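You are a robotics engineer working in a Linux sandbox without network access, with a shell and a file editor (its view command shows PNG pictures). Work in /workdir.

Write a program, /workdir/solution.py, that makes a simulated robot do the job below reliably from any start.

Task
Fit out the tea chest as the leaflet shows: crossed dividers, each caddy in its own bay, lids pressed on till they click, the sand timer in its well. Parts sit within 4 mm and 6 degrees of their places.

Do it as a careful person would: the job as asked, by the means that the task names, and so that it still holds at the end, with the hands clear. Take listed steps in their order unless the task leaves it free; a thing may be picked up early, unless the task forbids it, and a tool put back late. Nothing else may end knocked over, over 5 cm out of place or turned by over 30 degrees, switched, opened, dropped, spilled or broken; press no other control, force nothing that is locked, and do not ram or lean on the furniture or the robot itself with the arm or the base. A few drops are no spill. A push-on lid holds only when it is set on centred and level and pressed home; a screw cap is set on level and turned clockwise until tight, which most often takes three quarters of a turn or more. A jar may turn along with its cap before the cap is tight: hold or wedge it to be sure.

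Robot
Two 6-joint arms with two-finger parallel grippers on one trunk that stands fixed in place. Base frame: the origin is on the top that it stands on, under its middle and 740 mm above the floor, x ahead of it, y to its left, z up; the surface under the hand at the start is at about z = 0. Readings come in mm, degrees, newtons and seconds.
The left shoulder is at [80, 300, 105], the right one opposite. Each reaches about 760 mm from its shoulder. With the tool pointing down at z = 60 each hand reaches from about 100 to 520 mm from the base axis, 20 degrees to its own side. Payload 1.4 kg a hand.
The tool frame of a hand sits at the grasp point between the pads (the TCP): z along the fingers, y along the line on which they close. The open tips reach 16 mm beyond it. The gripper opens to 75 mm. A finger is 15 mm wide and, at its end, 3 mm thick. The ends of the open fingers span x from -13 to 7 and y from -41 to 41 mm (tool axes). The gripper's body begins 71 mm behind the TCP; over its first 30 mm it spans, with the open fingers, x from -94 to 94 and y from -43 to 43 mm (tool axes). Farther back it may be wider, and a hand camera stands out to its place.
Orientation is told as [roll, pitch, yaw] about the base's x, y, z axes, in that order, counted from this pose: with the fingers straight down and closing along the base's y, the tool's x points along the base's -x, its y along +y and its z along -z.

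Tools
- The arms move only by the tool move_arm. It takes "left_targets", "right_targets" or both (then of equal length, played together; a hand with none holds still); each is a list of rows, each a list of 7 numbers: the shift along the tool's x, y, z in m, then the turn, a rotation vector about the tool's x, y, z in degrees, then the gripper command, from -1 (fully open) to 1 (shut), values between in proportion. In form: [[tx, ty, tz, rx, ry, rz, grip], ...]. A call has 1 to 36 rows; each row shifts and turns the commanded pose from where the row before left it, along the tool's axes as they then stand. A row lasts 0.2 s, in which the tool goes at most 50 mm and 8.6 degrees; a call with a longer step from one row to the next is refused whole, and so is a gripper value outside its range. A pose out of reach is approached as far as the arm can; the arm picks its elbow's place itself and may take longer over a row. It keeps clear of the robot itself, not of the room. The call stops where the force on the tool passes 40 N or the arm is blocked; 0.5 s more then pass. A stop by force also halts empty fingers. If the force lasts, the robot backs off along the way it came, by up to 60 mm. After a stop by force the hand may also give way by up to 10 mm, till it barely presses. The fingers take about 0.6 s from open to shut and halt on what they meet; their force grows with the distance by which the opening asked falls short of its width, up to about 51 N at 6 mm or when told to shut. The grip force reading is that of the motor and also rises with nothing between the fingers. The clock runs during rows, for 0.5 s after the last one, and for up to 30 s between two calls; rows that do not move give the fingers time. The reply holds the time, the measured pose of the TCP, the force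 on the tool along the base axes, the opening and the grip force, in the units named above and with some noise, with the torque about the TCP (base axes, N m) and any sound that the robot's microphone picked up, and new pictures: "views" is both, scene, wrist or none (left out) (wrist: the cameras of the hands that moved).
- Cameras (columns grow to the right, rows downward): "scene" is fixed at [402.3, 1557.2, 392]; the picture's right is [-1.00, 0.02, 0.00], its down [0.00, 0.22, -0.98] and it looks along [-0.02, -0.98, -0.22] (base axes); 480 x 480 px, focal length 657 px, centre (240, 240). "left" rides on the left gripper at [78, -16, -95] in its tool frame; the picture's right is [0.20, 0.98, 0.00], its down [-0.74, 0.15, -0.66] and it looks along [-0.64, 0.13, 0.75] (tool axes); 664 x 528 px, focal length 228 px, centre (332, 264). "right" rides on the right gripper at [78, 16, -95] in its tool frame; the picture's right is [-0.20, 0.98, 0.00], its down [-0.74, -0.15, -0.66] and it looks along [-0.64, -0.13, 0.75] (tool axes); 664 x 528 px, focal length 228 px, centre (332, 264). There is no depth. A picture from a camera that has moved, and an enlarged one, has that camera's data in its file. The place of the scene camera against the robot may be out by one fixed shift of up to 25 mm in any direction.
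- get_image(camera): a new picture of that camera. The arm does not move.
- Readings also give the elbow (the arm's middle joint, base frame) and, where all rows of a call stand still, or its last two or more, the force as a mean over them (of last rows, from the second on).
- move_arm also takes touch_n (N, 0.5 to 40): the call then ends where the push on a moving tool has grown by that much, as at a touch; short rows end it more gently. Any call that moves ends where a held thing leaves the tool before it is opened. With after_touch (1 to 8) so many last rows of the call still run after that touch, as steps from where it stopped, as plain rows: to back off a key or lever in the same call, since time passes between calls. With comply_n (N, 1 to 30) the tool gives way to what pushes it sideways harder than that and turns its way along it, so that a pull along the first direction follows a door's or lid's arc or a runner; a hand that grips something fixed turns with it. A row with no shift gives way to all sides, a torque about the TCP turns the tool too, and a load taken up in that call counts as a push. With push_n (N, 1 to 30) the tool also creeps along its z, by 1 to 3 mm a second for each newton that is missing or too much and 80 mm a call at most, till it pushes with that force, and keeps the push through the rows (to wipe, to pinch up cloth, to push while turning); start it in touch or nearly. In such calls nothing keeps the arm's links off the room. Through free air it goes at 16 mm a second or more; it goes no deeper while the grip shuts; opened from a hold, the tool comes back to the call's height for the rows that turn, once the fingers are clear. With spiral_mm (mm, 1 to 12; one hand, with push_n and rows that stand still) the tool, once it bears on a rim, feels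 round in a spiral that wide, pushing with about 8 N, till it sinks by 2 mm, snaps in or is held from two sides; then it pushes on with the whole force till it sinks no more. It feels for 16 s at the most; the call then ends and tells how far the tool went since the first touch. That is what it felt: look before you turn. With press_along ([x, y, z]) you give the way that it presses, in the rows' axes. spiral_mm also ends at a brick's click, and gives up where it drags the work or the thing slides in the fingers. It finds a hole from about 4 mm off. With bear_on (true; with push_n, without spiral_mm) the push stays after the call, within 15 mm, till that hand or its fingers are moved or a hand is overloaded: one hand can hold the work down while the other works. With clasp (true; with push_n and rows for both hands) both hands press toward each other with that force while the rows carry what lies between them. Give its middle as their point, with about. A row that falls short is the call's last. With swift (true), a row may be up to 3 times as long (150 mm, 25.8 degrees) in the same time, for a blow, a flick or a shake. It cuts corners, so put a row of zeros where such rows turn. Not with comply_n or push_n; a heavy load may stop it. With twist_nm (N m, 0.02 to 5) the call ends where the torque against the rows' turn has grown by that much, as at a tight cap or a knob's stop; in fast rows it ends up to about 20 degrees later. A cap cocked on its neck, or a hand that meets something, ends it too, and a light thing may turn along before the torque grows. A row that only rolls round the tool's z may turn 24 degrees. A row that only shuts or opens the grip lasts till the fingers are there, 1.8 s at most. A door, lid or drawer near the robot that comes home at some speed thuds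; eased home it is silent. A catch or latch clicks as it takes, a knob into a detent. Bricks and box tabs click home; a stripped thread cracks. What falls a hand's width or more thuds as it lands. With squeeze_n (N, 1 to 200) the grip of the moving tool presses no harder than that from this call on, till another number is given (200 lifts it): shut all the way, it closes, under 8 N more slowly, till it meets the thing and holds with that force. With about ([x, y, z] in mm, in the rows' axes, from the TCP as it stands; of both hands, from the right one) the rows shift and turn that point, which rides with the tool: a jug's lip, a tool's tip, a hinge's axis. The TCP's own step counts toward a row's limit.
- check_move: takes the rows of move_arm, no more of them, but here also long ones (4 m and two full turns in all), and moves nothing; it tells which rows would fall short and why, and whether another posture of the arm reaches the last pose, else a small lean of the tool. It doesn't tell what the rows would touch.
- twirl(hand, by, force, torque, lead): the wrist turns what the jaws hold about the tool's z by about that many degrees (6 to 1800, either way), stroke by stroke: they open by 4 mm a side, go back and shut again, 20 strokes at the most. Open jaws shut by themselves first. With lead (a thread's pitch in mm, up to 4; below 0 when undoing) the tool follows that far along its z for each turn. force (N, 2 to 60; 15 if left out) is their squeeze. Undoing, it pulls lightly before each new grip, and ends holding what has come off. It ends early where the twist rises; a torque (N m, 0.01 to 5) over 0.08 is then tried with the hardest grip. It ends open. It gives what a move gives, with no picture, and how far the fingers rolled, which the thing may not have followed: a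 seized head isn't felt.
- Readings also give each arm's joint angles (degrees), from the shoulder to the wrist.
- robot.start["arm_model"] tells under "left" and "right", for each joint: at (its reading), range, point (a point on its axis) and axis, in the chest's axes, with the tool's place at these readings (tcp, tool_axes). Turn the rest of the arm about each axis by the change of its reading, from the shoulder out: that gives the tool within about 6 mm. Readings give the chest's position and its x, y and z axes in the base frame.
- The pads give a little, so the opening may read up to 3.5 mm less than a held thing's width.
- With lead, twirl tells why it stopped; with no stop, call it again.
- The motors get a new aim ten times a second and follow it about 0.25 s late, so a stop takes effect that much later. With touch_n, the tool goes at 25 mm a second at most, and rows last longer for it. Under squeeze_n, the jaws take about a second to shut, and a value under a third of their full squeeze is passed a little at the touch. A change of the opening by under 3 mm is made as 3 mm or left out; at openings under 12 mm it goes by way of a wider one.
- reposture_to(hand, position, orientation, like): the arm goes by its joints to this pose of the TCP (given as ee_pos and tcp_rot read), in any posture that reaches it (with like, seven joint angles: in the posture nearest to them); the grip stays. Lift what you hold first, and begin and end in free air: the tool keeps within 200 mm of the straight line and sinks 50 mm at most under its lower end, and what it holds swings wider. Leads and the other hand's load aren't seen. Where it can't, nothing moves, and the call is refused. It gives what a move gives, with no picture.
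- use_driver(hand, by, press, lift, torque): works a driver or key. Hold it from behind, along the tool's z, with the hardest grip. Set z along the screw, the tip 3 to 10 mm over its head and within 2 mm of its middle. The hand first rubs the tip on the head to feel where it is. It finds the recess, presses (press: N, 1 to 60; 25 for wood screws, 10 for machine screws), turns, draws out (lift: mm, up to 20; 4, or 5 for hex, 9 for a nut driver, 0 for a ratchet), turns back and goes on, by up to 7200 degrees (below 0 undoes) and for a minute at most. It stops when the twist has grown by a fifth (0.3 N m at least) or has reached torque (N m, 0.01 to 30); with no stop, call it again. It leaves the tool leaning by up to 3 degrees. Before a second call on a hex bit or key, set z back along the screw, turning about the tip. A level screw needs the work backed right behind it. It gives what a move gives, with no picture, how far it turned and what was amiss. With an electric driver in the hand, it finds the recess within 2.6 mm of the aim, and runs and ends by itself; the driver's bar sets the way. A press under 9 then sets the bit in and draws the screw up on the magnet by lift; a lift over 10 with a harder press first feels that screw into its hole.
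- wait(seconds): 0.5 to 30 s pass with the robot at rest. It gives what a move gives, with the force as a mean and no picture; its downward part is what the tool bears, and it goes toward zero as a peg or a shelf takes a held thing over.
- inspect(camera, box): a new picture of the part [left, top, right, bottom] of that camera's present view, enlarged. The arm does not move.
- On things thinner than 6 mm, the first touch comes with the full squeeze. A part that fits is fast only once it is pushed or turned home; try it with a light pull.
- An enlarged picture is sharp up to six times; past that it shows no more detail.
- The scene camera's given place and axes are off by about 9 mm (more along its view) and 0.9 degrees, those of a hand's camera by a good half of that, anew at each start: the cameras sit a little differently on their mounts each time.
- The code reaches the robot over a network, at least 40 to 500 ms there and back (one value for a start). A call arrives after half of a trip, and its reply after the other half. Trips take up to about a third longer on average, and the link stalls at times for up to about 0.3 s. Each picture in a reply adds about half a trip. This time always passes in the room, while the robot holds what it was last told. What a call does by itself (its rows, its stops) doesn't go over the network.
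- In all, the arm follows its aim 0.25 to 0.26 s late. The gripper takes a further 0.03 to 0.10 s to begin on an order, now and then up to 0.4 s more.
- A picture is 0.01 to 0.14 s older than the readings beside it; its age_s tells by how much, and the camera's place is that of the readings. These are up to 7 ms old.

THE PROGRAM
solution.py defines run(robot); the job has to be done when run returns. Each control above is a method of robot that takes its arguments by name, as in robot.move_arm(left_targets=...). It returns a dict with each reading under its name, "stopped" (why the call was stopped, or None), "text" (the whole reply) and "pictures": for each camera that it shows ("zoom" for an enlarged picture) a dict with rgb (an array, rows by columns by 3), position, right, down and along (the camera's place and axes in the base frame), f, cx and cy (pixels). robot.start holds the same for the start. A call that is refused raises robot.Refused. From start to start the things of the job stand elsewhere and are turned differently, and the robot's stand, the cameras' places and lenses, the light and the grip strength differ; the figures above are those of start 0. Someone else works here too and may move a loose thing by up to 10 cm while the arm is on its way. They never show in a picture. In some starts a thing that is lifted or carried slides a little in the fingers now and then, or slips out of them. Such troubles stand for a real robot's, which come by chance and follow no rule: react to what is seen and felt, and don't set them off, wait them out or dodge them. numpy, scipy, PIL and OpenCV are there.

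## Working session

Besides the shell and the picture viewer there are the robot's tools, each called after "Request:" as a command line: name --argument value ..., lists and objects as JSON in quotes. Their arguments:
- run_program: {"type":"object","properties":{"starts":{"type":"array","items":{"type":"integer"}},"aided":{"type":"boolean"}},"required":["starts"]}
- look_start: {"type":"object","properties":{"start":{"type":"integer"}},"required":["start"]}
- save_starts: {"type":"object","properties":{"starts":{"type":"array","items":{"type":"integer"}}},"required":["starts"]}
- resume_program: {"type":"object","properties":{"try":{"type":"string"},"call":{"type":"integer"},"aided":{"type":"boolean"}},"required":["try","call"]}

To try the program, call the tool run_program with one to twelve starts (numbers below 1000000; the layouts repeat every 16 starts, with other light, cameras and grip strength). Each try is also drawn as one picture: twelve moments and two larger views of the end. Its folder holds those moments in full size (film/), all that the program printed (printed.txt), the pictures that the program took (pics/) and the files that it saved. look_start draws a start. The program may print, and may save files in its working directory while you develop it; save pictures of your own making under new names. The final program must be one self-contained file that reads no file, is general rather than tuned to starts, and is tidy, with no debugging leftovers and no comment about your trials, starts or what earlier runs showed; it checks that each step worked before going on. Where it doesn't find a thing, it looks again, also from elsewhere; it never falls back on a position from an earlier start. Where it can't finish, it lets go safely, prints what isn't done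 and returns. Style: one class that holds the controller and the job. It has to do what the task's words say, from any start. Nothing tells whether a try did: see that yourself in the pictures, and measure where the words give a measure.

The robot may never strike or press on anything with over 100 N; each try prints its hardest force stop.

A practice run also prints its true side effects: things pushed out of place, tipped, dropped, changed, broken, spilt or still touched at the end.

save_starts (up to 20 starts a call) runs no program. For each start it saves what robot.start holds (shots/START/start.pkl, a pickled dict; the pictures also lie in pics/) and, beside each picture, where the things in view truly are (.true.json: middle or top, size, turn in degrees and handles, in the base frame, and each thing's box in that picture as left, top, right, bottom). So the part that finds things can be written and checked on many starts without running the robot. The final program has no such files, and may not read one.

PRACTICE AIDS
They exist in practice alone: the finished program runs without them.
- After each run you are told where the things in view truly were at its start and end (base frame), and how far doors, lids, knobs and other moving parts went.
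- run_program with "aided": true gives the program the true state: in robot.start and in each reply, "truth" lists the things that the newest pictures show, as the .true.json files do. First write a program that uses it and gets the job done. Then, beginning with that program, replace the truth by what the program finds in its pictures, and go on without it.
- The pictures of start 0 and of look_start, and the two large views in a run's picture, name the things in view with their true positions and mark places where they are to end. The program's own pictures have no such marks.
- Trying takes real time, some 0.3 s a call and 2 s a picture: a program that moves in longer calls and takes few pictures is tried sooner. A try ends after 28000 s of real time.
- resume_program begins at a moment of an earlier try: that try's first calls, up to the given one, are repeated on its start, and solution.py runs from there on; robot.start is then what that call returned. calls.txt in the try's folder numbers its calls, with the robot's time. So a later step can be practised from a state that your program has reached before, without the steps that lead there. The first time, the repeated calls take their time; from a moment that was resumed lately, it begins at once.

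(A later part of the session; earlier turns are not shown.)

```bash
cd /workdir && sed -n 1,400p src/d_fitter.py
```

```text
# ---------------------------------------------------------------------------- the job

JOINT_RANGE = np.array([[-140, -85, 20, -86, -86, -116], [140, 115, 170, 87, 86, 116]])
JOINT_LAG = np.array([0.05, 0.25, 0.1, 0.45, 0.4, 0.35])
SWINGS = np.array([-70, 115])
LOOKOUT = np.array([0.0, -30, 100, 85, 0, 0])
# An arm's errors, by rows: the joints' offsets, their sag per metre of lever, their play;
# the tool's drift and the foot's lean; the tool's place on the wrist.
USUAL_ERRORS = np.array([[0] * 6, [0, 1, 0, 5, 5, 0], [-0.1, -0.04, -0.02, -0.02, -0.07, -0.04],
                         [0] * 6, [0] * 6])
ERROR_SPREAD = np.array([[0.15, 1, 1, 4, 2.5, 2.5], [0.01, 1.5, 2, 4, 5, 2], [0.1] * 6,
                         [20, 20, 20, 0.5, 0.5, 0.01], [2, 2, 2, 0.3, 0.3, 0.3]])
LABEL_SPAN = 119
CAMERA_DOUBT = (0.3, 0.3, 0.3, 0.08, 0.08, 0.08)


def handling(width, point, depth, headings, symmetry, tilts, **facts):
    """How a kind of part is taken: at which of its points, how deep along the fingers,
    from how many sides and at which tilts of the hand."""
    tilt, around = grid(tilts, np.arange(headings) * 360 / headings)
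    grasps = turn(Z, around) @ shift(*point) @ turn(Y, -tilt) @ DOWN @ shift(z=-depth)
    return SimpleNamespace(width=width, point=point, grasps=grasps, tilt=tilt, around=around,
                           headings=headings, turns=turn(Z, np.arange(symmetry) * 360 / symmetry), **facts)


TILTS = (-36, -24, -12, 0, 8, 15, 22, 30, 37, 44, 50, 56, 62)
# gap: the opening on the way to the part; rise: how deep it goes into its seat;
# steepest: the hand's greatest tilt for seating it.
HANDLING = {
    **dict.fromkeys(DIVIDERS, handling(6, (19, 0, 28), 8, 2, 2, TILTS[3:-2],
                                       gap=32, squeeze=50, rise=43, steepest=50)),
    **dict.fromkeys(CADDIES, handling(50, (0, 0, 66), 8, 24, 1, TILTS,
                                      gap=75, squeeze=30, rise=43, steepest=44)),
    **dict.fromkeys(LIDS, handling(16, (0, 0, 21.5), 10, 24, 24, TILTS[:-2],
                                   gap=40, squeeze=40, rise=7, steepest=30)),
    "sand timer": handling(28, (0, 0, 72), 8, 24, 24, TILTS, gap=55, squeeze=20, rise=25, steepest=37),
}
# Poses in which the shut fingers lie flat on a lid's knob, with the hand on its side.
STROKES = np.array([turn(Z, around) @ shift(3, 0, 32) @ turn(Y, -tilt) @ turn(Z, roll) @ DOWN @ shift(2, 0, -8)
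                    for around, tilt, roll in product((0, -15, 15, -30, 30), (58, 62, 66, 70), (-90, 90))])
SEATS = {  # in the leaflet's order: what carries each part, and where
    **{name: ("chest", shift(z=CHEST_FLOOR) @ turn(Z, yaw)) for name, yaw in zip(DIVIDERS, (0, 90))},
    **{name: ("chest", shift(x * BAY, y * BAY, CHEST_FLOOR))
       for name, (x, y) in zip(CADDIES, ((-1, 1), (1, 1), (-1, -1), (1, -1)))},
    **{name: (caddy, shift(z=67)) for name, caddy in zip(LIDS, CADDIES)},
    "sand timer": ("chest", shift(WELL_X, 0, CHEST_FLOOR)),
}


class Setback(Exception):
    """A step did not work out."""


class Missing(Setback):
    """A thing is not where it was thought to be."""

    def __init__(self, name):
        super().__init__(f"the {name} is not where it was")
        self.name = name


def make_arm(start, name):
    inward = 1 if name == "right" else -1
    mount = shift(79, 16 * inward, -95)
    mount[:3, :3] = Rotation.from_matrix([[-0.203 * inward, -0.7384, -0.6432],
                                          [0.9792, -0.153 * inward, -0.1332 * inward],
                                          [0, -0.6568, 0.754]]).as_matrix()
    arm = SimpleNamespace(name=name, inward=inward, mount=mount, errors=USUAL_ERRORS, gap=75.0,
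                          foot=shift(*start["chest position"]) @ shift(60, -300 * inward),
                          way=np.zeros(6), gains=None, views=[], sights=[])
    arm.home = arm.aim = arm.joints = read_joints(arm, start)
    return arm


def read_joints(arm, reply):
    pose = shift(*reply[f"{arm.name}_ee_pos"])
    pose[:3, :3] = Rotation.from_euler("xyz", reply[f"{arm.name}_tcp_rot"], degrees=True).as_matrix()
    return joints_for(inv(arm.foot) @ pose @ DOWN)


def joint_errors(arm, joints):
    """How far the joints are from their readings. The drift fades as the elbow straightens."""
    offsets, sag, _, base, _ = arm.errors
    bent = np.clip(joints, (-180, -180, 32, -180, -80, -180), (180, 180, 170, 180, 80, 180))
    drift = np.degrees(inv(jacobian(bent))[..., :3] @ base[:3])
    return offsets + sag * levers(joints) + drift / np.maximum(abs(drift).max(-1, keepdims=True) / 9, 1)


def foot_of(arm):
    return arm.foot @ to_pose(arm.errors[3] * (0, 0, 0, 1, 1, 1))


def tool_at(arm, joints, way=0.0):
    """Where the tool truly is at these readings, after the joints last turned that way."""
    true_joints = joints + joint_errors(arm, joints) + arm.errors[2] * way
    return foot_of(arm) @ link_poses(true_joints)[-1] @ to_pose(arm.errors[4])


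def joints_at(arm, tool):
    """The inverse of tool_at."""
    joints = true_joints = joints_for(inv(foot_of(arm)) @ tool @ inv(to_pose(arm.errors[4])))
    for gain in (1, 0.7, 0.85, 1):
        joints = joints + gain * (true_joints - joint_errors(arm, joints) - joints)
    return joints


def slack(arm, joints):
    """How much farther the arm could stretch."""
    bend = (joints + joint_errors(arm, joints))[..., 2] - ELBOW_CRANK
    return (UPPER_ARM + FOREARM) * (1 - np.cos(np.radians(bend / 2)))


def room(arm, joints):
    """How far the joints are from the ends of their ranges; below zero also where the arm is too short."""
    return np.minimum(np.minimum(joints - JOINT_RANGE[0], JOINT_RANGE[1] - joints).min(-1), slack(arm, joints) - 1)


def rows_for(arm, aims):
    """The targets that take the arm's aim through these postures."""
    poses = link_poses(np.vstack([arm.aim, *aims]))[-1]
    steps = to_step(inv(poses[:-1]) @ poses[1:]) / (1000, 1000, 1000, 1, 1, 1)
    return {f"{arm.name}_targets": [[*step, 1 - float(arm.gap) / 37.5] for step in steps.tolist()]}


def in_steps(postures, length=35.0, angle=7.0):
    """The way through the postures, in steps of the tool that are about that long at most."""
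    steps = []
    for start, end in zip(postures, postures[1:]):
        poses = link_poses(np.linspace(start, end, 11))[-1]
        size = norm(to_step(inv(poses[:-1]) @ poses[1:]).reshape(-1, 2, 3), axis=2) / (length, angle)
        steps += list(np.linspace(start, end, 2 + int(10 * size.max()))[1:])
    return np.array(steps)


def overlooked(cameras, points):
    """How well a hand camera sees points from above, from 0 to 1, if nothing is in between."""
    x, y, z = np.moveaxis(moved(inv(cameras), points), -1, 0)
    aside = norm(points[:, :2] - cameras[..., None, :2, 3], axis=-1) / cameras[..., None, Z, 3]
    return ((abs(x) < 1.1 * z) & (y > -0.95 * z) & (y < -0.2 * z)) * np.clip(2 - aside, 0.01, 1)


def convincing(found):
    return found.quality > 0.7 and found.share > 0.45


def upright(pose):
    return shift(*pose[:3, 3]) @ turn(Z, heading(pose))


class TeaChestFitter:
    """Does the job with the arm that is nearer to the chest."""

    def __init__(self, robot):
        self.robot, self.reply = robot, robot.start
        self.arms = [make_arm(robot.start, name) for name in ("left", "right")]
        self.shapes, self.places = dict(SHAPES, wall=WALL), {}
        self.lost = {**dict.fromkeys((*CADDIES, "stand", "sand timer", *LIDS), np.eye(4)), **IN_STAND}
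        self.carriers = dict.fromkeys(DIVIDERS, "stand")
        self.hints, self.dismissed, self.table = {}, [], None
        self.load = self.hold = None
        self.done, self.clicked, self.setbacks = set(), set(), dict.fromkeys(SEATS, 0)
        self.random = np.random.default_rng(0)

    # ------------------------------------------------------------------------ moving

    def tool(self):
        return tool_at(self.arm, self.arm.joints, self.arm.way)

    def posture(self, tool):
        """The readings for a tool pose. Where the wrist is at its end, the hand tips about its lowest part."""
        tip = tool @ (self.hold if self.load else shift(z=12))
        for _ in range(5):
            joints = joints_at(self.arm, tool)
            excess = np.clip(joints[..., 3] - JOINT_RANGE[1, 3], 0, 10)
            pivot = shift(*tip[..., :3, 3].T) @ turn(Z, joints[..., 0])
            tool = pivot @ turn(Y, -excess / 2) @ inv(pivot) @ tool
        return joints

    def send(self, aims, **options):
        """Plays one row for each aim of the joints. Tells whether all of them ran."""
        arm = self.arm
        for first in range(0, len(aims), 36):
            part = aims[first:first + 36]
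            self.reply = self.robot.move_arm(**rows_for(arm, part), **options)
            if any(word in str(self.reply.get("heard")) for word in ("snap", "click")):
                self.clicked.add(self.load)
            for change in np.diff([arm.aim, *part], axis=0):
                arm.way = np.clip(arm.way + change / JOINT_LAG, -1, 1)
            arm.joints = read_joints(arm, self.reply)
            arm.aim = arm.joints + JOINT_LAG * arm.way
            if self.reply["stopped"]:
                return False
            if "push_n" not in options and abs(part[-1] - arm.aim).max() < 3:
                arm.aim += 0.35 * (part[-1] - arm.aim)
        return True

    def swing(self, *postures):
        if not self.send([*in_steps([self.arm.aim, *postures]), postures[-1]]):
            if self.load:
                self.set_gap(0)
                self.check_grip()
            raise Setback("the arm was stopped on its way")

    def glide(self, tool, pace=15.0, **options):
        """Moves the tool straight to the pose, with the aim ahead by what friction holds back."""
        arm, start = self.arm, self.tool()
        step = to_step(inv(start) @ tool)
        count = 1 + int(max(norm(step[:3]) / pace, norm(step[3:]) / 5))
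        path = self.posture(start @ to_pose(np.linspace(0 * step, step, count + 1)))
        way, aims = arm.way, []
        for before, after in zip(path, path[1:]):
            way = np.clip(way + (after - before) / 0.15, -1, 1)
            aims.append(after + (JOINT_LAG - arm.errors[2]) * way)
        return self.send(aims + aims[-1:], **options)

    def set_gap(self, gap, **options):
        """Opens or shuts the fingers and gives the opening that they reach."""
        self.arm.gap = gap
        self.send([self.arm.aim] * 3, **options)
        return self.opening()

    def opening(self):
        return self.reply[f"{self.arm.name}_opening"]

    def push(self, force, tools):
        """Bears straight down with that force while the tool goes through the poses."""
        arm, tool = self.arm, self.tool()
        aims = arm.aim + self.posture(np.array(tools)) - self.posture(tool)
        self.send(aims, push_n=force, press_along=(-tool[Z, :3]).tolist())

    def lift(self, height):
        self.glide(shift(z=height) @ self.tool(), pace=7)

    def clearance(self, joints, opening, spared=()):
        """The gaps that the fingers and the rest of the arm keep from all that is known."""
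        arm = self.arm
        tool = tool_at(arm, joints)
        links = [foot_of(arm) @ link for link in link_poses(joints + joint_errors(arm, joints))]
        balls = [(tool, [(x, y, -85, 28) for x in (-72, -44, -16) for y in (-25, 25)]
                  + [(-44, 0, -130, 34), (-44, 0, -166, 36), (20, 0, -115, 14), (52, 0, -115, 18),
                     (87, 18 * arm.inward, -108, 19)]),
                 (links[3], [(0, 0, 0, 38), (35, 0, -65, 40), (70, 0, -65, 40)]),
                 (links[2], [(0, 0, z, 35) for z in range(0, 250, 50)])]
        middles = np.concatenate([moved(pose, np.array(rows)[:, :3]) for pose, rows in balls], -2)
        radii = np.array([row[3] for _, rows in balls for row in rows])
        points = np.concatenate([middles, moved(tool, finger_points(opening))], -2)
        gaps = self.gaps(points, spared)
        upper_arm = norm(moved(inv(links[1]), middles[..., :6, :])[..., :2], axis=-1).min(-1) - 85
        return gaps[..., len(radii):].min(-1), np.minimum((gaps[..., :len(radii)] - radii).min(-1), upper_arm)

    def gaps(self, points, spared=(), table=True):
        gaps = [distance(self.shapes[name], pose, points, cap=80.0)
                for name, pose in self.places.items() if name not in spared]
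        return np.min(gaps + [points[..., Z]] * table, axis=0)

    def lowest(self, tool):
        """The height of the lowest point of the hand and of its load."""
        points = [finger_points(self.arm.gap), [(100, 0, -95)]]
        if self.load:
            points.append(moved(self.hold, self.shapes[self.load].corners))
        return moved(tool, np.vstack(points))[..., Z].min(-1)

    def way_up(self, joints):
        """Postures that lift the hand over all the parts, as straight as the joints allow."""
        arm, postures = self.arm, [joints]
        tool = tool_at(arm, joints)
        pivot = shift(*tool[:3, 3]) @ turn(Z, joints[0])
        spare = norm(tool[:2, 3] - arm.foot[:2, 3]) - 150
        for rise in range(15, 200, 15):
            if self.lowest(tool_at(arm, postures[-1])) > 118:
                break
            tip, back = grid(range(0, 50, 2), np.unique(np.minimum(range(0, 100, 5), max(spare, -0.8 * rise))))
            options = joints_at(arm, pivot @ shift(-back, 0, rise) @ turn(Y, -tip) @ inv(pivot) @ tool)
            postures.append(options[np.argmin(tip + back - 100 * np.minimum(room(arm, options), 0))])
        return postures

    def route(self, joints):
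        """The way up, across and down to the posture, with the arm drawn in as far as needed."""
        up, down = self.way_up(self.arm.aim), self.way_up(joints)[::-1]
        routes = []
        for fold in (0, 0.15, 0.3, 0.5, 0.75, 1):
            across = [end + fold * (LOOKOUT - end) * (0, 1, 1, 1, 1, 0) for end in (up[-1], down[0])]
            steps = in_steps([up[-1], *across, down[0]])
            gaps = np.minimum(np.minimum(*self.clearance(steps, self.arm.gap)),
                              self.lowest(tool_at(self.arm, steps)) - 90)
            routes.append((np.maximum(25 - gaps, 0).max() + 3 * fold, across))
        return [*up[1:], *min(routes, key=lambda pair: pair[0])[1], *down]

    def travel(self, joints):
        self.swing(*self.route(joints))

    def stand_off(self, joints):
        """Goes to a high posture and there takes empty fingers out of the camera's way."""
        self.travel(joints)
        if not self.load and self.arm.gap < 75:
            self.set_gap(75)

    def reaches(self, tool):
        """Whether the robot itself sees nothing against taking the hand there."""
        steps = in_steps([self.arm.aim, *self.route(self.posture(shift(z=-3) @ tool))])
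        steps = steps[::-(1 + len(steps) // 36)][::-1]
        return "fall short" not in self.robot.check_move(**rows_for(self.arm, steps))["text"]

    # ------------------------------------------------------------------------ looking

    def snap(self):
        return self.robot.get_image(camera=self.arm.name)["pictures"][self.arm.name]

    def look(self, picture=None):
        arm = self.arm
        view = make_view(picture or self.snap(), arm.gains)
        view.joints, view.way = arm.joints, arm.way
        view.hand = hand_shape(self.reply[f"{arm.name}_opening"])
        view.camera = self.tool() @ arm.mount
        return view

    def view_from(self, camera):
        """A stand-in for the picture from that pose, good for its geometry alone."""
        return SimpleNamespace(**{**vars(self.arm.views[0]), "camera": camera})

    def look_at(self, *parts, margin=15.0):
        """An enlarged view of some things (name and pose each)."""
        whole = self.view_from(self.tool() @ self.arm.mount)
        points = np.vstack([moved(pose, self.shapes[name].corners) for name, pose in parts])
        pixels = pixels_of(whole, np.vstack([points + step for step in margin * np.r_[np.eye(3), -np.eye(3)]]))
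        low, high = np.clip([pixels.min(0), pixels.max(0)], 0, whole.size)
        half = whole.size * max(*(high - low) / whole.size, 0.25) / 2
        middle = np.clip((low + high) / 2, half, whole.size - half)
        box = [round(value) for value in (*middle - half, *middle + half)]
        return self.look(self.robot.inspect(camera=self.arm.name, box=box)["pictures"]["zoom"])

    def screens(self, view, name):
        """All that may hide the named thing."""
        tool = view.camera @ inv(self.arm.mount)
        poses = {**self.places, self.load: tool @ self.hold} if self.load else self.places
        return [(view.hand, tool)] + [(self.shapes[other], pose) for other, pose in poses.items()
                                      if other not in (name, "wall")]

    def outline(self, name):
        """A thing's shape; while it is lost, that takes in what it carries."""
        shape = self.shapes[name]
        for rider in self.riders(name) if name in self.lost else ():
            shape = joined(shape, self.outline(rider), inv(self.lost[name]) @ self.lost[rider])
        return shape

    def riders(self, name):
        return [rider for rider, carrier in self.carriers.items() if carrier == name]

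    def set_place(self, name, pose):
        """Notes a thing's pose; what it carries goes along."""
        known = {**self.lost, **self.places}
        self.places[name] = pose
        self.lost.pop(name, None)
        for rider in self.riders(name):
            self.set_place(rider, pose @ inv(known[name]) @ known[rider])

    def forget(self, name):
        self.lost[name] = self.places.pop(name)
        for rider in self.riders(name):
            self.forget(rider)

    def fit(self, view, name, pose, pivot, spread):
        """Matches the thing in the picture. The result's merit counts both edges and colours."""
        shape, screens = self.outline(name), self.screens(view, name)
        found = match(view, shape, pose, pivot, spread, screens)
        if not found:
            return SimpleNamespace(view=view, pose=pose, quality=0.0, merit=0.0, share=0.0, colour=0.0)
        found.view = view
        found.colour = colour_scores(view, shape, found.pose, np.zeros((1, 3)), screens)[0][0]
        found.merit = found.quality * found.colour ** 0.5 * min(1, found.share / 0.6)
        return found

    def fit_standing(self, view, name, pose, doubt):
        shape = self.shapes[name]
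        spread = (doubt, doubt, 0.6 * doubt, 0.4, 0.4, 0.01 if shape.drums else 0.4 * doubt)
        found = self.fit(view, name, pose, pose @ shift(z=shape.height), spread)
        found.pose = upright(found.pose @ shift(z=shape.height)) @ shift(z=-shape.height)
        return found

    def confirm(self, name, doubt, view=None):
        """Measures anew a thing that should be about where it was. Tells whether it is in sight."""
        pose = self.places[name]
        found = self.fit_standing(view or self.look_at((name, pose), margin=6 + 3 * doubt), name, pose, doubt)
        hidden = found.share < 0.3
        if found.quality < 0.75:
            wider = self.fit_standing(self.look_at((name, pose), margin=12 + 6 * doubt), name, pose, 2 * doubt + 2)
            found = wider if wider.quality > found.quality + 0.05 else found
        if found.quality > 0.6:
            self.set_place(name, found.pose)
        elif not hidden:
            raise Missing(name)
        return found.quality > 0.6

    def review(self):
        """Makes sure that the things near the hand are still in their places."""
        view = self.look()
        for name in (*CADDIES, *LIDS, "sand timer", "stand", "chest"):
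            if name not in self.carriers and norm((self.places[name] - self.tool())[:2, 3]) < 220:
                found = self.fit_standing(view, name, self.places[name], 3)
```

```bash
cd /workdir && sed -n 400,720p src/d_fitter.py
```

```text
                found = self.fit_standing(view, name, self.places[name], 3)
                if found.share > 0.7 and found.quality < 0.55:
                    self.confirm(name, 4)

    def guesses(self, view, name, spot, depths=(0,)):
        """The likeliest poses of the thing near a spot, going by colour. Depths are relative."""
        shape, screens = self.outline(name), self.screens(view, name)
        ray = np.append(spot, 0) - view.camera[:3, 3]
        shifts = table_shifts(0.5 * shape.radius, 1.5 * shape.band)
        shifts = np.vstack([shifts + depth * ray for depth in depths])
        results = []
        for yaw in range(0, 360, 360 if shape.drums else 15):
            pose = shift(*spot) @ turn(Z, yaw)
            scores, share = colour_scores(view, shape, pose, shifts, screens)
            results.append((scores.max() * min(1, share / 0.6), shift(*shifts[scores.argmax()]) @ pose))
        return [pose for score, pose in sorted(results, key=lambda result: -result[0])[:4] if score > 0.15]

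    def vacant(self, spot):
        """Whether something could stand there, given what is known to stand elsewhere."""
        return self.gaps(np.array([[*spot, 10.0]]))[0] > 5 and norm(spot - self.arm.foot[:2, 3]) < 880

    def suspects(self, name, views):
        """Poses at which the thing seems to stand in these pictures, the likeliest first."""
        shape = self.outline(name)
        spots = [(view, spot) for view in views for spot in blobs(view, shape) if self.vacant(spot)
                 and in_sight(view, np.array([[*spot, shape.height]]), self.screens(view, name))[0]]
        spots.sort(key=lambda pair: norm(pair[0].camera[:2, 3] - pair[1]))
        tried, results = [], []
        for view, spot in spots:
            if sum(norm(spot - other) < shape.radius for other in tried) < 3:
                tried.append(spot)
                results += [self.fit(view, name, pose, pose, (3, 3, 1, 0.3, 0.3, 0.01 if shape.drums else 4))
                            for pose in self.guesses(view, name, spot)]
        for found in results:
            scores, shares = zip(*[colour_scores(view, shape, found.pose, table_shifts(4, 2),
                                                 self.screens(view, name)) for view in views])
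            weights = np.square(shares)
            found.belief = found.quality * np.max(scores, 1) @ weights / (weights.sum() + 0.1)
        self.report(name, results)
        return [upright(found.pose) for found in sorted(results, key=lambda found: -found.belief)
                if found.belief > 0.08 and self.vacant(found.pose[:2, 3])]

    def high_postures(self, swings, count):
        """Random postures in which the hand is well above the things and clear of all."""
        low, high = np.clip(sorted(swings), *sorted(self.arm.inward * SWINGS))
        joints = self.random.uniform((low, -35, 35, 20, -25, -105), (high, 50, 130, 84, 25, 105), (count, 6))
        joints = joints[self.lowest(tool_at(self.arm, joints)) > 125]
        return joints[np.minimum(*self.clearance(joints, 75)) > 35]

    def viewpoint(self, name, pose):
        """A posture with a near and free sight of the thing."""
        arm, points = self.arm, moved(pose, self.shapes[name].corners[::5])
        joints = self.high_postures(bearing(pose[:3, 3] - arm.foot[:3, 3]) + np.array([-45, 45]), 4000)
        cameras = tool_at(arm, joints) @ arm.mount
        scores = overlooked(cameras, points).mean(1) / np.maximum(norm((cameras - pose)[:, :3, 3], axis=1), 200)
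        best = np.argsort(-scores)[:30]
        views = [self.view_from(camera) for camera in cameras[best]]
        shares = [in_sight(view, points, self.screens(view, name)).mean() for view in views]
        return joints[best[np.argmax(scores[best] * (np.square(shares) + 0.01))]]

    def examine(self, name, pose):
        """Looks closely whether the thing is about there and, if so, notes its place."""
        self.stand_off(self.viewpoint(name, pose))
        view = self.look_at((name, pose), margin=30)
        found = max((self.fit_standing(view, name, guess, 4)
                     for guess in [pose, *self.guesses(view, name, pose[:2, 3])]), key=lambda found: found.merit)
        self.note('examine', name, found.quality, found.colour, found.share, self.err(name, found.pose))
        if found.quality > 0.7 and found.colour > 0.12 and found.share > 0.25:
            self.set_place(name, found.pose)
        else:
            self.dismissed.append((self.shapes[name], pose[:2, 3]))

    def find(self, name, views):
        """Examines the places where the lost thing may be, going by hints and by the pictures."""
        for pose in self.hints.pop(name, []):
            if name in self.lost:
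                self.examine(name, pose)
        enough = len(self.dismissed) + 3
        for pose in self.suspects(name, views) if name in self.lost else ():
            refusals = sum(shape is self.shapes[name] and norm(spot - pose[:2, 3]) < 30
                           for shape, spot in self.dismissed)
            if name in self.lost and refusals < 2 and len(self.dismissed) < enough:
                self.examine(name, pose)

    def hunt(self, views=()):
        """Looks at ever new parts of the table till all lost things are found."""
        arm, self.dismissed = self.arm, []
        cells = table_shifts(780, 30) + (*arm.foot[:2, 3], 10)
        cells = cells[(cells[:, X] > -120) & (norm(cells - arm.foot[:3, 3], axis=1) < 790) & (self.gaps(cells) > 5)]
        odds = np.exp(-norm(cells - {**self.lost, **self.places}["chest"][:3, 3], axis=1) / 150)
        for name in self.lost.keys() & self.hints:
            odds += 20 * np.exp(-norm(cells[:, :2] - self.lost[name][:2, 3], axis=1) / 60)
        for _ in range(18):
            for name in [name for name in self.lost if name not in self.carriers]:
                self.find(name, views)
            if not self.lost:
                return
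            for view in views:
                seen = in_sight(view, cells, self.screens(view, None))
                odds *= 1 - overlooked(view.camera, cells) * np.where(seen, 0.95, 0.2)
            postures = self.high_postures(arm.inward * SWINGS, 2000)
            self.stand_off(postures[np.argmax(overlooked(tool_at(arm, postures) @ arm.mount, cells) @ odds)])
            views = [self.look()]
        raise Setback("not found: " + ", ".join(self.lost))

    # ------------------------------------------------------------------------ getting to know the table

    def look_out(self, swing):
        """Takes a picture from high up; the table shows the camera's colours, the fingers its mount."""
        arm = self.arm
        self.swing(LOOKOUT + (swing * arm.inward, 0, 0, 0, 0, 0))
        picture = self.snap()
        arm.gains = table_gains(picture) if arm.gains is None else arm.gains
        view = self.look(picture)
        fingers = match(view, view.hand, self.tool(), view.camera, (5, 5, 5, 0.4, 0.4, 0.4), [])
        view.mount = inv(fingers.pose) @ view.camera
        arm.views.append(view)
        return view

    def spot_chest(self, swings):
        """Looks out in these directions for the chest, at any distance and lean."""
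        arm = self.arm
        for view in map(self.look_out, swings):
            for spot in blobs(view, self.shapes["chest"]):
                for pose in self.guesses(view, "chest", spot, depths=(-0.15, 0, 0.15)):
                    ray = moved(pose, [self.shapes["chest"].middle])[0] - view.camera[:3, 3]
                    pivot = (shift(*view.camera[:3, 3] + ray) @ turn(Z, bearing(ray))
                             @ turn(Y, np.degrees(np.arcsin(-ray[Z] / norm(ray)))))
                    arm.sights.append(self.fit(view, "chest", pose, pivot, (25, 4, 4, 4, 4, 4)))
        arm.sights = sorted(filter(convincing, arm.sights),
                            key=lambda found: found.merit * found.quality * found.share)[-1:]
        arm.mount = arm.mount @ to_pose(np.median([to_step(inv(arm.mount) @ view.mount) for view in arm.views], 0))
        self.swing(LOOKOUT)

    def choose_arm(self):
        """Finds the chest and takes the arm on its side."""
        for self.arm in self.arms:
            self.swing(LOOKOUT)
        for swings in ((0, 25, 50), (-12, 12, 37), (-25, 62, 75)):
            for self.arm in self.arms:
                self.spot_chest(swings)
            sights = [found for arm in self.arms for found in arm.sights]
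            if sights:
                self.arm = self.arms[int(max(sights, key=lambda found: found.merit).pose[Y, 3] < 0)]
                if self.arm.sights:
                    return
        raise Setback("not found: chest")

    def calibrate(self):
        """Finds the arm's errors that make all sights of the chest agree on one level pose."""
        arm = self.arm
        newest = arm.sights[-1]
        newest.seen = inv(newest.view.camera) @ newest.pose @ newest.anchor
        doubt = 100 * to_step(inv(newest.seen) @ to_pose(np.diag(CAMERA_DOUBT) / 100) @ newest.seen)
        newest.root = np.linalg.cholesky(inv(2 * inv(newest.firmness) + doubt.T @ doubt)).T
        joints, ways, seen, anchors, roots = map(np.array, zip(*[
            (found.view.joints, found.view.way, found.seen, found.anchor, found.root) for found in arm.sights]))
        chest = shift(z=-newest.pose[Z, 3]) @ upright(newest.pose)
        home = (arm.foot @ link_poses(arm.home)[-1])[:3, 3]

        def misfits(values):
            arm.errors = USUAL_ERRORS + ERROR_SPREAD * values[3:].reshape(-1, 6)
            self.places["chest"] = chest @ shift(*10 * values[:2]) @ turn(Z, values[2])
            measured = tool_at(arm, joints, ways) @ arm.mount @ seen
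            steps = (roots @ to_step(inv(measured) @ self.places["chest"] @ anchors)[..., None])[..., 0]
            steps /= (1 + (steps ** 2).sum(1, keepdims=True) / 20) ** 0.25
            self.misfit = norm(steps, axis=1)
            return np.r_[steps.ravel(), values[3:], (tool_at(arm, arm.home)[:3, 3] - home) / (1, 1, 3)]

        start = np.r_[0, 0, 0, ((arm.errors - USUAL_ERRORS) / ERROR_SPREAD).ravel()]
        misfits(least_squares(misfits, start, max_nfev=60).x)
        for view in arm.views:
            view.camera = tool_at(arm, view.joints, view.way) @ arm.mount

    def sight_chest(self, view):
        found = self.fit(view, "chest", self.places["chest"], view.camera, (5, 5, 5, 1.5, 1.5, 1.5))
        if convincing(found):
            self.arm.sights.append(found)
            self.calibrate()

    def chest_viewpoints(self, count):
        """Postures that see the chest, as unlike each other as can be."""
        arm, middle = self.arm, moved(self.places["chest"], [self.shapes["chest"].middle])[0]
        joints = self.high_postures(bearing(middle - arm.foot[:3, 3]) + np.array([-40, 40]), 6000)
        x, y, z = moved(inv(tool_at(arm, joints) @ arm.mount), [middle])[:, 0].T
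        joints = joints[(abs(x) < 0.6 * z) & (abs(y / z + 0.5) < 0.2) & (z > 150) & (z < 300)]
        chosen = [arm.joints]
        for _ in range(min(count, len(joints))):
            apart = norm((joints[:, None] - chosen) / (40, 25, 30, 25, 25, 70), axis=2)
            chosen.append(joints[apart.min(1).argmax()])
        return sorted(chosen[1:], key=lambda posture: posture[5])

    def spot_leaflet(self):
        """Notes where the leaflet stands, so that the arm keeps off it and off all behind it."""
        arm, chest = self.arm, self.places["chest"][:2, 3]
        direction = bearing(chest - arm.foot[:2, 3])
        views = sorted(arm.views, key=lambda view: abs(view.joints[0] - direction))[:3]
        pose, score = find_leaflet(views, chest, direction)
        if score < 0.15:
            views = [self.look_out(direction * arm.inward + aside) for aside in (-35, 0, 35)]
            pose, score = find_leaflet(views, chest, direction)
        self.note('leaflet', score)
        if score >= 0.15:
            self.places["leaflet"] = self.places["wall"] = pose

    def survey(self):
        """Chooses the arm, learns its errors and finds the things."""
        self.choose_arm()
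        arm = self.arm
        self.shapes["robot"], self.places["robot"] = robot_shape(arm.inward), np.eye(4)
        self.calibrate()
        for swing in (-25, 75, 100):
            self.look_out(swing)
        for view in arm.views:
            if view is not arm.sights[0].view:
                self.sight_chest(view)
        self.spot_leaflet()
        for posture in self.chest_viewpoints(8):
            self.travel(posture)
            arm.views.append(self.look())
            self.sight_chest(arm.views[-1])
        self.hunt(arm.views)
        self.table = ConvexHull([pose[:2, 3] for pose in (arm.foot, *self.places.values())]).equations

    # ------------------------------------------------------------------------ planning

    def strain(self, tools, gap, spared):
        """How awkward tool poses are for the arm; over 100 where they cannot be taken."""
        joints = joints_at(self.arm, tools)
        free = room(self.arm, joints - (0, 0, 0, 9, 0, 0))
        costs = (0.01 * abs(joints[..., 5]) + 0.03 * abs(joints[..., 4]) + 0.2 * np.maximum(10 - free, 0)
                 + np.maximum(joints[..., 3] - JOINT_RANGE[1, 3] + 10, 0) ** 2 / 40
                 + np.maximum(18 - slack(self.arm, joints), 0) ** 2 / 12)
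        costs[free < 0] += 1000
        if (free >= 0).any():
            fingers, body = self.clearance(joints[free >= 0], gap, spared)
            costs[free >= 0] += (np.maximum(5 - fingers, 0) + 0.2 * np.maximum(25 - body, 0)
                                 + 100 * ((fingers < -1) | (body < 4)))
        return costs

    def pick_strain(self, name, pose):
        """The strain of taking the part from that pose, for each of its grasps."""
        kind = HANDLING[name]
        tools = pose @ kind.grasps
        stages = np.array([tools @ shift(z=-35), tools, shift(z=16) @ tools])
        return self.strain(stages, kind.gap, [name]).max(0) + 0.08 * abs(kind.tilt - 15)

    def put_strain(self, name, tools):
        kind = HANDLING[name]
        return self.strain(np.array([tools, shift(z=kind.rise + 16) @ tools]), kind.width + 3, [name]).max(0)

    def seatings(self, name):
        """For each of the part's grasps: the least strain of seating it, and the tool's pose for that."""
        kind, (base, seat) = HANDLING[name], SEATS[name]
        tools = self.places[base] @ seat @ kind.grasps
        costs = self.put_strain(name, tools) + 100 * (abs(kind.tilt) > kind.steepest)
        alike = np.arange(len(costs)).reshape(-1, len(kind.turns), kind.headings // len(kind.turns))
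        best = np.take_along_axis(alike, costs[alike].argmin(1)[:, None], 1)
        best = np.broadcast_to(best, alike.shape).ravel()
        return costs[best], tools[best]

    def choose(self, costs, *stops):
        """The cheapest option whose stops (a tool pose for each option) the hand reaches, or None."""
        return next((index for index in np.argsort(costs)[:30]
                     if costs[index] < 100 and all(self.reaches(tools[index]) for tools in stops)), None)

    def resting_place(self):
        """A free place on the table for the load, from which it can be taken again and seated."""
        arm, name, foot = self.arm, self.load, self.arm.foot[:3, 3] * (1, 1, 0)
        kind, (base, seat) = HANDLING[name], SEATS[name]
        spots = table_shifts(640, 20) + foot
        spots = spots[(spots[:, :2] @ self.table[:, :2].T + self.table[:, 2] < 0).all(1)]
        free = self.gaps(spots + (0, 0, 10), table=False)
        costs = (0.4 * (80 - free) + 0.015 * norm(spots - self.tool()[:3, 3], axis=1)
                 + 0.03 * abs(norm(spots - foot, axis=1) - 380) + 1000 * (free < 45))
        order = np.argsort(costs)
        poses = shift(*spots.T)[:, None] @ turn(Z, np.arange(0, 360, 15))
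        order = order[(room(arm, joints_at(arm, poses[order] @ inv(self.hold))) > 5).any(1)][:60:3]
        poses, goal = poses[order], self.places[base] @ seat
        twist = heading(poses) - bearing(poses[..., :3, 3] - foot) - heading(goal) + bearing(goal[:3, 3] - foot)
        costs = (costs[order, None] + self.put_strain(name, poses @ inv(self.hold))
                 + 0.04 * abs(wrapped(twist * len(kind.turns))) / len(kind.turns)).ravel()
        order, seating = np.argsort(costs)[:20], self.seatings(name)[0]
        poses = poses.reshape(-1, 4, 4)[order]
        costs = costs[order] + [min(50, (self.pick_strain(name, pose) + seating).min()) / 2 for pose in poses]
        best = self.choose(costs, poses @ inv(self.hold))
        if best is None:
            raise Setback(f"there is no room to put the {name} down")
        self.note('rest', poses[best][:2, 3], costs[best])
        return poses[best]

    # ------------------------------------------------------------------------ handling

    def check_grip(self):
        if abs(self.opening() - HANDLING[self.load].width - 0.5) > 4.5:
            raise Missing(self.load)

    def measure_hold(self, doubt, view=None):
        """Measures how the load sits in the fingers, where it may have slid. Tells whether it is seen."""
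        self.check_grip()
        tool, name = self.tool(), self.load
        view = view or self.look_at((name, tool @ self.hold))

        def fit(slide, doubt):
            return self.fit(view, name, shift(z=-slide) @ tool @ self.hold, tool @ shift(z=8),
                            doubt * np.array([1, 0.3, 1, 0.5, 2, 0.4]))

        found = fit(0, doubt)
        if found.quality < 0.8:
            wider = max((fit(slide, 4) for slide in (0, 7, 14)), key=lambda other: other.quality)
            found = wider if wider.quality > found.quality + 0.05 else found
        if found.quality > 0.62:
            self.hold = inv(tool) @ found.pose
        return found.quality > 0.62

    def visit(self, name, grasp):
        """Looks at the part from above the way to that grasp. Tells whether it is in sight."""
        self.stand_off(self.way_up(self.posture(self.places[name] @ grasp @ shift(z=-35)))[-1])
        return self.confirm(self.carriers.get(name, name), 4)

    def read_label(self, name):
```

```bash
cd /workdir && sed -n 720,1020p src/d_fitter.py
```

```text
    def read_label(self, name):
        """Turns a caddy's pose so that its label is at the front. Tells whether that is certain."""
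        kind, votes, novelty = HANDLING[name], np.zeros(360), 100
        costs = self.pick_strain(name, self.places[name]) + 0.2 * abs(kind.tilt - 37)
        for _ in range(4):
            index = np.argmin(costs - 0.3 * novelty)
            novelty = np.minimum(novelty, abs(wrapped(kind.around - kind.around[index])))
            if costs[index] < 100 and self.visit(name, kind.grasps[index]):
                view = self.look_at((name, self.places[name]))
                self.confirm(name, 1.5, view)
                votes += label_votes(view, self.places[name], self.screens(view, name))
            scores = ndimage.uniform_filter1d(votes, LABEL_SPAN, mode="wrap") * LABEL_SPAN
            likely = wrapped(np.flatnonzero(scores > scores.max() - 2) - scores.argmax())
            self.note('label', scores.max(), np.ptp(likely), self.err(name, self.places[name] @ turn(Z, scores.argmax() + likely.mean() + 90)))
            if np.ptp(likely) < 10:
                break
        self.places[name] = self.places[name] @ turn(Z, scores.argmax() + likely.mean() + 90)
        return np.ptp(likely) < 10

    def pick(self, name, grasp):
        """Closes in on the part, measuring its place at each stage, then grips and lifts it."""
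        kind = HANDLING[name]
        self.visit(name, grasp)
        self.review()
        self.arm.gap = kind.gap
        self.travel(self.posture(self.places[name] @ grasp @ shift(z=-35)))
        self.confirm(self.carriers.get(name, name), 2.5)
        self.glide(self.places[name] @ grasp @ shift(z=-28))
        if not self.confirm(name, 1.5):
            raise Missing(name)
        self.glide(self.places[name] @ grasp @ shift(z=-3), pace=5, touch_n=6)
        self.confirm(name, 1)
        self.glide(self.places[name] @ grasp, pace=5, touch_n=6)
        miss = to_step(inv(self.places[name] @ grasp) @ self.tool())
        if norm(miss[:3]) > 5:
            raise Setback(f"the fingers do not get round the {name}")
        self.set_gap(0, squeeze_n=kind.squeeze)
        self.note('closed', self.opening(), miss)
        sunk = norm(self.offset(name)[:2]) < 20
        self.hints[name] = [self.places[name]]
        self.carriers.pop(name, None)
        self.load, self.hold = name, inv(self.tool()) @ self.places.pop(name)
        self.hold[Y, 3] -= moved(self.hold, [kind.point])[0, Y]
        self.check_grip()
        if sunk:
            self.draw_out(SEATS[name][0], kind.rise + 16)
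        else:
            self.lift(16)
        self.measure_hold(1.5)

    def draw_in(self, name):
        """Slides a far lid nearer with the fingers laid on its knob. Tells whether there was a way."""
        place = self.places[name]
        length = norm((place - self.arm.foot)[:2, 3]) - 620
        tools = place @ STROKES
        ahead = turn(Z, bearing(tools[:, :3, Z]))
        pulls = ahead @ shift(-np.linspace(0, length, 24))[:, None] @ inv(ahead)
        free = self.gaps((pulls @ place)[..., :3, 3] + (0, 0, 8), [name], table=False).min(0)
        costs = (self.strain(pulls[::3] @ tools, 0, [name]).max(0) + 100 * (free < 28)
                 + 0.3 * np.maximum(45 - free, 0) + 0.3 * (122 - lean(tools)))
        index = self.choose(costs, tools) if length > 15 else None
        if index is None:
            return False
        self.note('draw', name, length, costs[index], lean(tools[index]), joints_at(self.arm, tools[index]))
        self.visit(name, STROKES[index])
        self.review()
        self.arm.gap = 0
        self.travel(self.posture(shift(z=30) @ self.places[name] @ STROKES[index]))
        self.confirm(name, 2.5)
        self.glide(shift(z=12) @ self.places[name] @ STROKES[index])
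        self.confirm(name, 1.5)
        self.glide(shift(z=7) @ self.places[name] @ STROKES[index])
        self.glide(shift(z=-8) @ self.places[name] @ STROKES[index], pace=1.5, touch_n=3)
        self.push(2, [self.tool()] * 6)
        start = self.tool()
        self.note('touched', to_step(inv(self.places[name]) @ start @ inv(STROKES[index])))
        self.push(2, pulls[:, index] @ start)
        self.places[name] = shift(*(self.tool() - start)[:2, 3]) @ self.places[name]
        self.lift(25)
        self.confirm(name, 4)
        return True

    def release(self):
        """Opens the fingers just enough and draws them back."""
        name, self.load = self.load, None
        self.places[name] = upright(self.tool() @ self.hold)
        self.set_gap(min(75, self.opening() + (6 if name in CADDIES else 14)))
        self.glide(shift(z=15) @ self.tool() @ shift(z=-20), pace=7)

    def set_down(self):
        """Puts a divider back in its stand, and any other load on a free part of the table."""
        if self.load in DIVIDERS:
            self.insert("stand", IN_STAND[self.load], 12)
        else:
            pose = self.resting_place()
            self.travel(self.posture(shift(z=15) @ pose @ inv(self.hold)))
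            if self.measure_hold(1.5):
                self.glide(shift(z=8) @ pose @ inv(self.hold))
            self.glide(shift(z=-12) @ pose @ inv(self.hold), pace=2.5, touch_n=4)
        self.release()

    def insert(self, base, seat, rise):
        """Lines the load up over a seat on the base and lowers it by rise into it."""
        name = self.load
        seats = seat @ HANDLING[name].turns
        seat = seats[self.put_strain(name, self.places[base] @ seats @ inv(self.hold)).argmin()]

        def above(gap):
            return self.places[base] @ seat @ shift(z=rise + gap) @ inv(self.hold)

        self.travel(self.posture(above(16)))
        self.confirm(base, 3)
        self.hints[name] = [self.places[base] @ seat]
        for _ in range(7):
            if not self.measure_hold(1.5):
                raise Setback(f"the {name} is not seen in the fingers")
            self.glide(above(8))
            view = self.look_at((name, self.tool() @ self.hold), (name, self.places[base] @ seat), margin=22)
            self.measure_hold(0.8, view)
            self.confirm(base, 1.2, view)
            self.glide(above(4.5))
            self.glide(above(2))
            goal = self.places[base] @ seat
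            if self.enter(goal, rise) and self.sink(goal, rise) and (name not in LIDS or self.press_home()):
                return
            self.draw_out(base, rise + 16 - self.height_over(goal))
        raise Setback(f"the {name} does not go in")

    def height_over(self, goal):
        self.check_grip()
        return (inv(goal) @ self.tool() @ self.hold)[Z, 3]

    def wiggle(self, goal, force, radius):
        """Bears down while the load goes round a small circle over its goal."""
        angles = 1.3 * np.arange(8) + self.random.uniform(0, 6.3)
        radii = radius * np.array([0, 0, 1, 1, 1, 1, 1, 0])
        circle = shift(radii * np.cos(angles), radii * np.sin(angles), self.height_over(goal))
        self.push(force, goal @ circle @ turn(Z, 0.8 * radii * np.sin(0.6 * angles)) @ inv(self.hold))
        self.note('  wiggle', force, to_step(inv(goal) @ self.tool() @ self.hold))

    def enter(self, goal, rise):
        """Feels for the mouth of the seat and tells whether the load has dipped into it."""
        for radius in (0.6, 0.8, 1.1, 1.4):
            self.wiggle(goal, 2.5, radius)
            if self.height_over(goal) < max(rise - 6, 4):
                return True
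        return False

    def sink(self, goal, rise):
        """Lowers the load the rest of the way. A divider is kept level, or it would wedge."""
        for force in (3, 5, 8, 11):
            if self.height_over(goal) > 3 and self.load in DIVIDERS:
                seen = self.measure_hold(1.5)
                ends = moved(inv(goal) @ self.tool() @ self.hold, [(-DIVIDER_END, 0, 0), (DIVIDER_END, 0, 0)])
                if not seen or ends[:, Z].max() > rise - 2.5:
                    return False
                self.glide(goal @ shift(z=self.height_over(goal)) @ inv(self.hold))
            if self.height_over(goal) > 4:
                self.glide(goal @ shift(z=-3) @ inv(self.hold), pace=3, touch_n=5)
            if self.height_over(goal) > 3:
                self.wiggle(goal, force, 0.6)
        self.note('down', to_step(inv(goal) @ self.tool() @ self.hold))
        return self.height_over(goal) < 4.5

    def draw_out(self, base, height):
        """Lifts the load out of its seat. If the base comes along, both are put back."""
        low = self.tool()
        self.lift(height)
        found = self.fit_standing(self.look_at((base, self.places[base])), base, self.places[base], 2.5)
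        if found.share > 0.15 and found.quality < 0.55:
            self.glide(low, pace=3, touch_n=12)
            self.release()
            raise Missing(base)

    def press_home(self):
        """Presses the held lid on, ever harder, and tells whether it has clicked."""
        start = self.tool()
        for force in range(6, 31, 4):
            self.push(force, [shift(z=(self.tool() - start)[Z, 3]) @ start] * 6)
            if self.load in self.clicked:
                break
        self.note('pressed', force, self.clicked)
        self.lift(force / 4)
        return self.load in self.clicked

    def offset(self, name):
        """The shift and the turn of the part from its seat."""
        base, seat = SEATS[name]
        misses = to_step(inv(self.places[base] @ seat @ HANDLING[name].turns) @ self.places[name])
        return misses[abs(misses[:, 5]).argmin()]

    def sits(self, name):
        """Whether the part is seen to be in its seat; a lid has to have clicked there."""
        if name in LIDS:
            return name in self.clicked
        if norm(self.offset(name)[:3]) > 20:
            return False
        view = self.look_at((name, self.places[name]), ("chest", self.places["chest"]))
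        self.confirm("chest", 2, view)
        self.confirm(name, 2, view)
        miss = self.offset(name)
        self.note('sits', name, miss)
        return norm(miss[:2]) < 5 and abs(miss[Z]) < 3 and (len(HANDLING[name].turns) > 2 or abs(miss[5]) < 4)

    def carry(self, name):
        """Takes the part to its seat or, where one grasp cannot do that, to a handier place."""
        kind, place = HANDLING[name], self.places[name]
        if len(kind.turns) > 2:
            self.places[name] = shift(*place[:3, 3]) @ turn(Z, bearing(place[:3, 3] - self.arm.foot[:3, 3]))
        known = name not in CADDIES or self.read_label(name)
        tools = self.places[name] @ kind.grasps
        costs = self.pick_strain(name, self.places[name])
        costs += self.random.uniform(0, 3 * self.setbacks[name], len(costs))
        seating, seated_tools = self.seatings(name)
        both = costs + seating + 100 * (costs + seating > costs.min() + seating.min() + 12)
        direct = self.choose(both, tools, seated_tools) if known else None
        index = self.choose(costs, tools) if direct is None else direct
        if name in LIDS and (index is None or costs[index] > 20) and self.draw_in(name):
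            return
        if index is None:
            raise Setback(f"the {name} is out of reach")
        self.note('plan', name, direct, costs[index], seating[index], kind.tilt[index])
        self.pick(name, kind.grasps[index])
        if direct is None:
            self.set_down()
        else:
            self.insert(*SEATS[name], kind.rise)
            self.release()

    # ------------------------------------------------------------------------ the whole job

    def lose(self, name):
        """Notes that a thing has to be looked for, together with all that it rests in."""
        if name == self.load:
            self.lost[name], self.load = self.tool() @ self.hold, None
            self.set_gap(min(75, HANDLING[name].width + 8))
        else:
            while name in self.carriers:
                name = self.carriers[name]
            self.hints[name] = [self.places[name]]
            self.forget(name)

    def fit_parts(self, names):
        """Does one step of the leaflet, the handiest part first, and tries again after setbacks."""
        trouble = Setback("a part does not sit as it should")
        for _ in range(7 + 2 * len(names)):
            left = [name for name in names if name not in self.done]
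            name = left[0]
            try:
                self.hunt()
                if self.load:
                    self.set_down()
                name = min(left, key=lambda part: self.pick_strain(part, self.places[part]).min()
                           + 5 * self.setbacks[part])
                if not self.sits(name):
                    self.carry(name)
                    if not self.sits(name):
                        continue
                self.done.add(name)
                self.carriers[name] = SEATS[name][0]
                if len(left) == 1:
                    return
            except Setback as setback:
                self.note('TROUBLE', repr(setback))
                trouble = setback
                self.setbacks[name] += 1
                if isinstance(setback, Missing):
                    self.lose(setback.name)
        raise trouble

    def withdraw(self):
        """Puts down what the hand still holds, if need be right where it is, and takes the hand clear."""
        self.places, self.lost = {**self.lost, **self.places}, {}
        with suppress(Setback, self.robot.Refused):
            if self.load:
                self.set_down()
        with suppress(Setback, self.robot.Refused):
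            if self.load:
                self.glide(shift(z=-self.lowest(self.tool()) - 8) @ self.tool(), pace=4, touch_n=4)
                self.release()
            self.travel(LOOKOUT)

    def run(self):
        try:
            self.survey()
            for names in (DIVIDERS[:1], DIVIDERS[1:], CADDIES, LIDS, ("sand timer",)):
                self.fit_parts(names)
        except (Setback, self.robot.Refused) as trouble:
            print(f"Stopped: {trouble}. Not fitted:", ", ".join(name for name in SEATS if name not in self.done))
        self.withdraw()


def run(robot):
    TeaChestFitter(robot).run()
```

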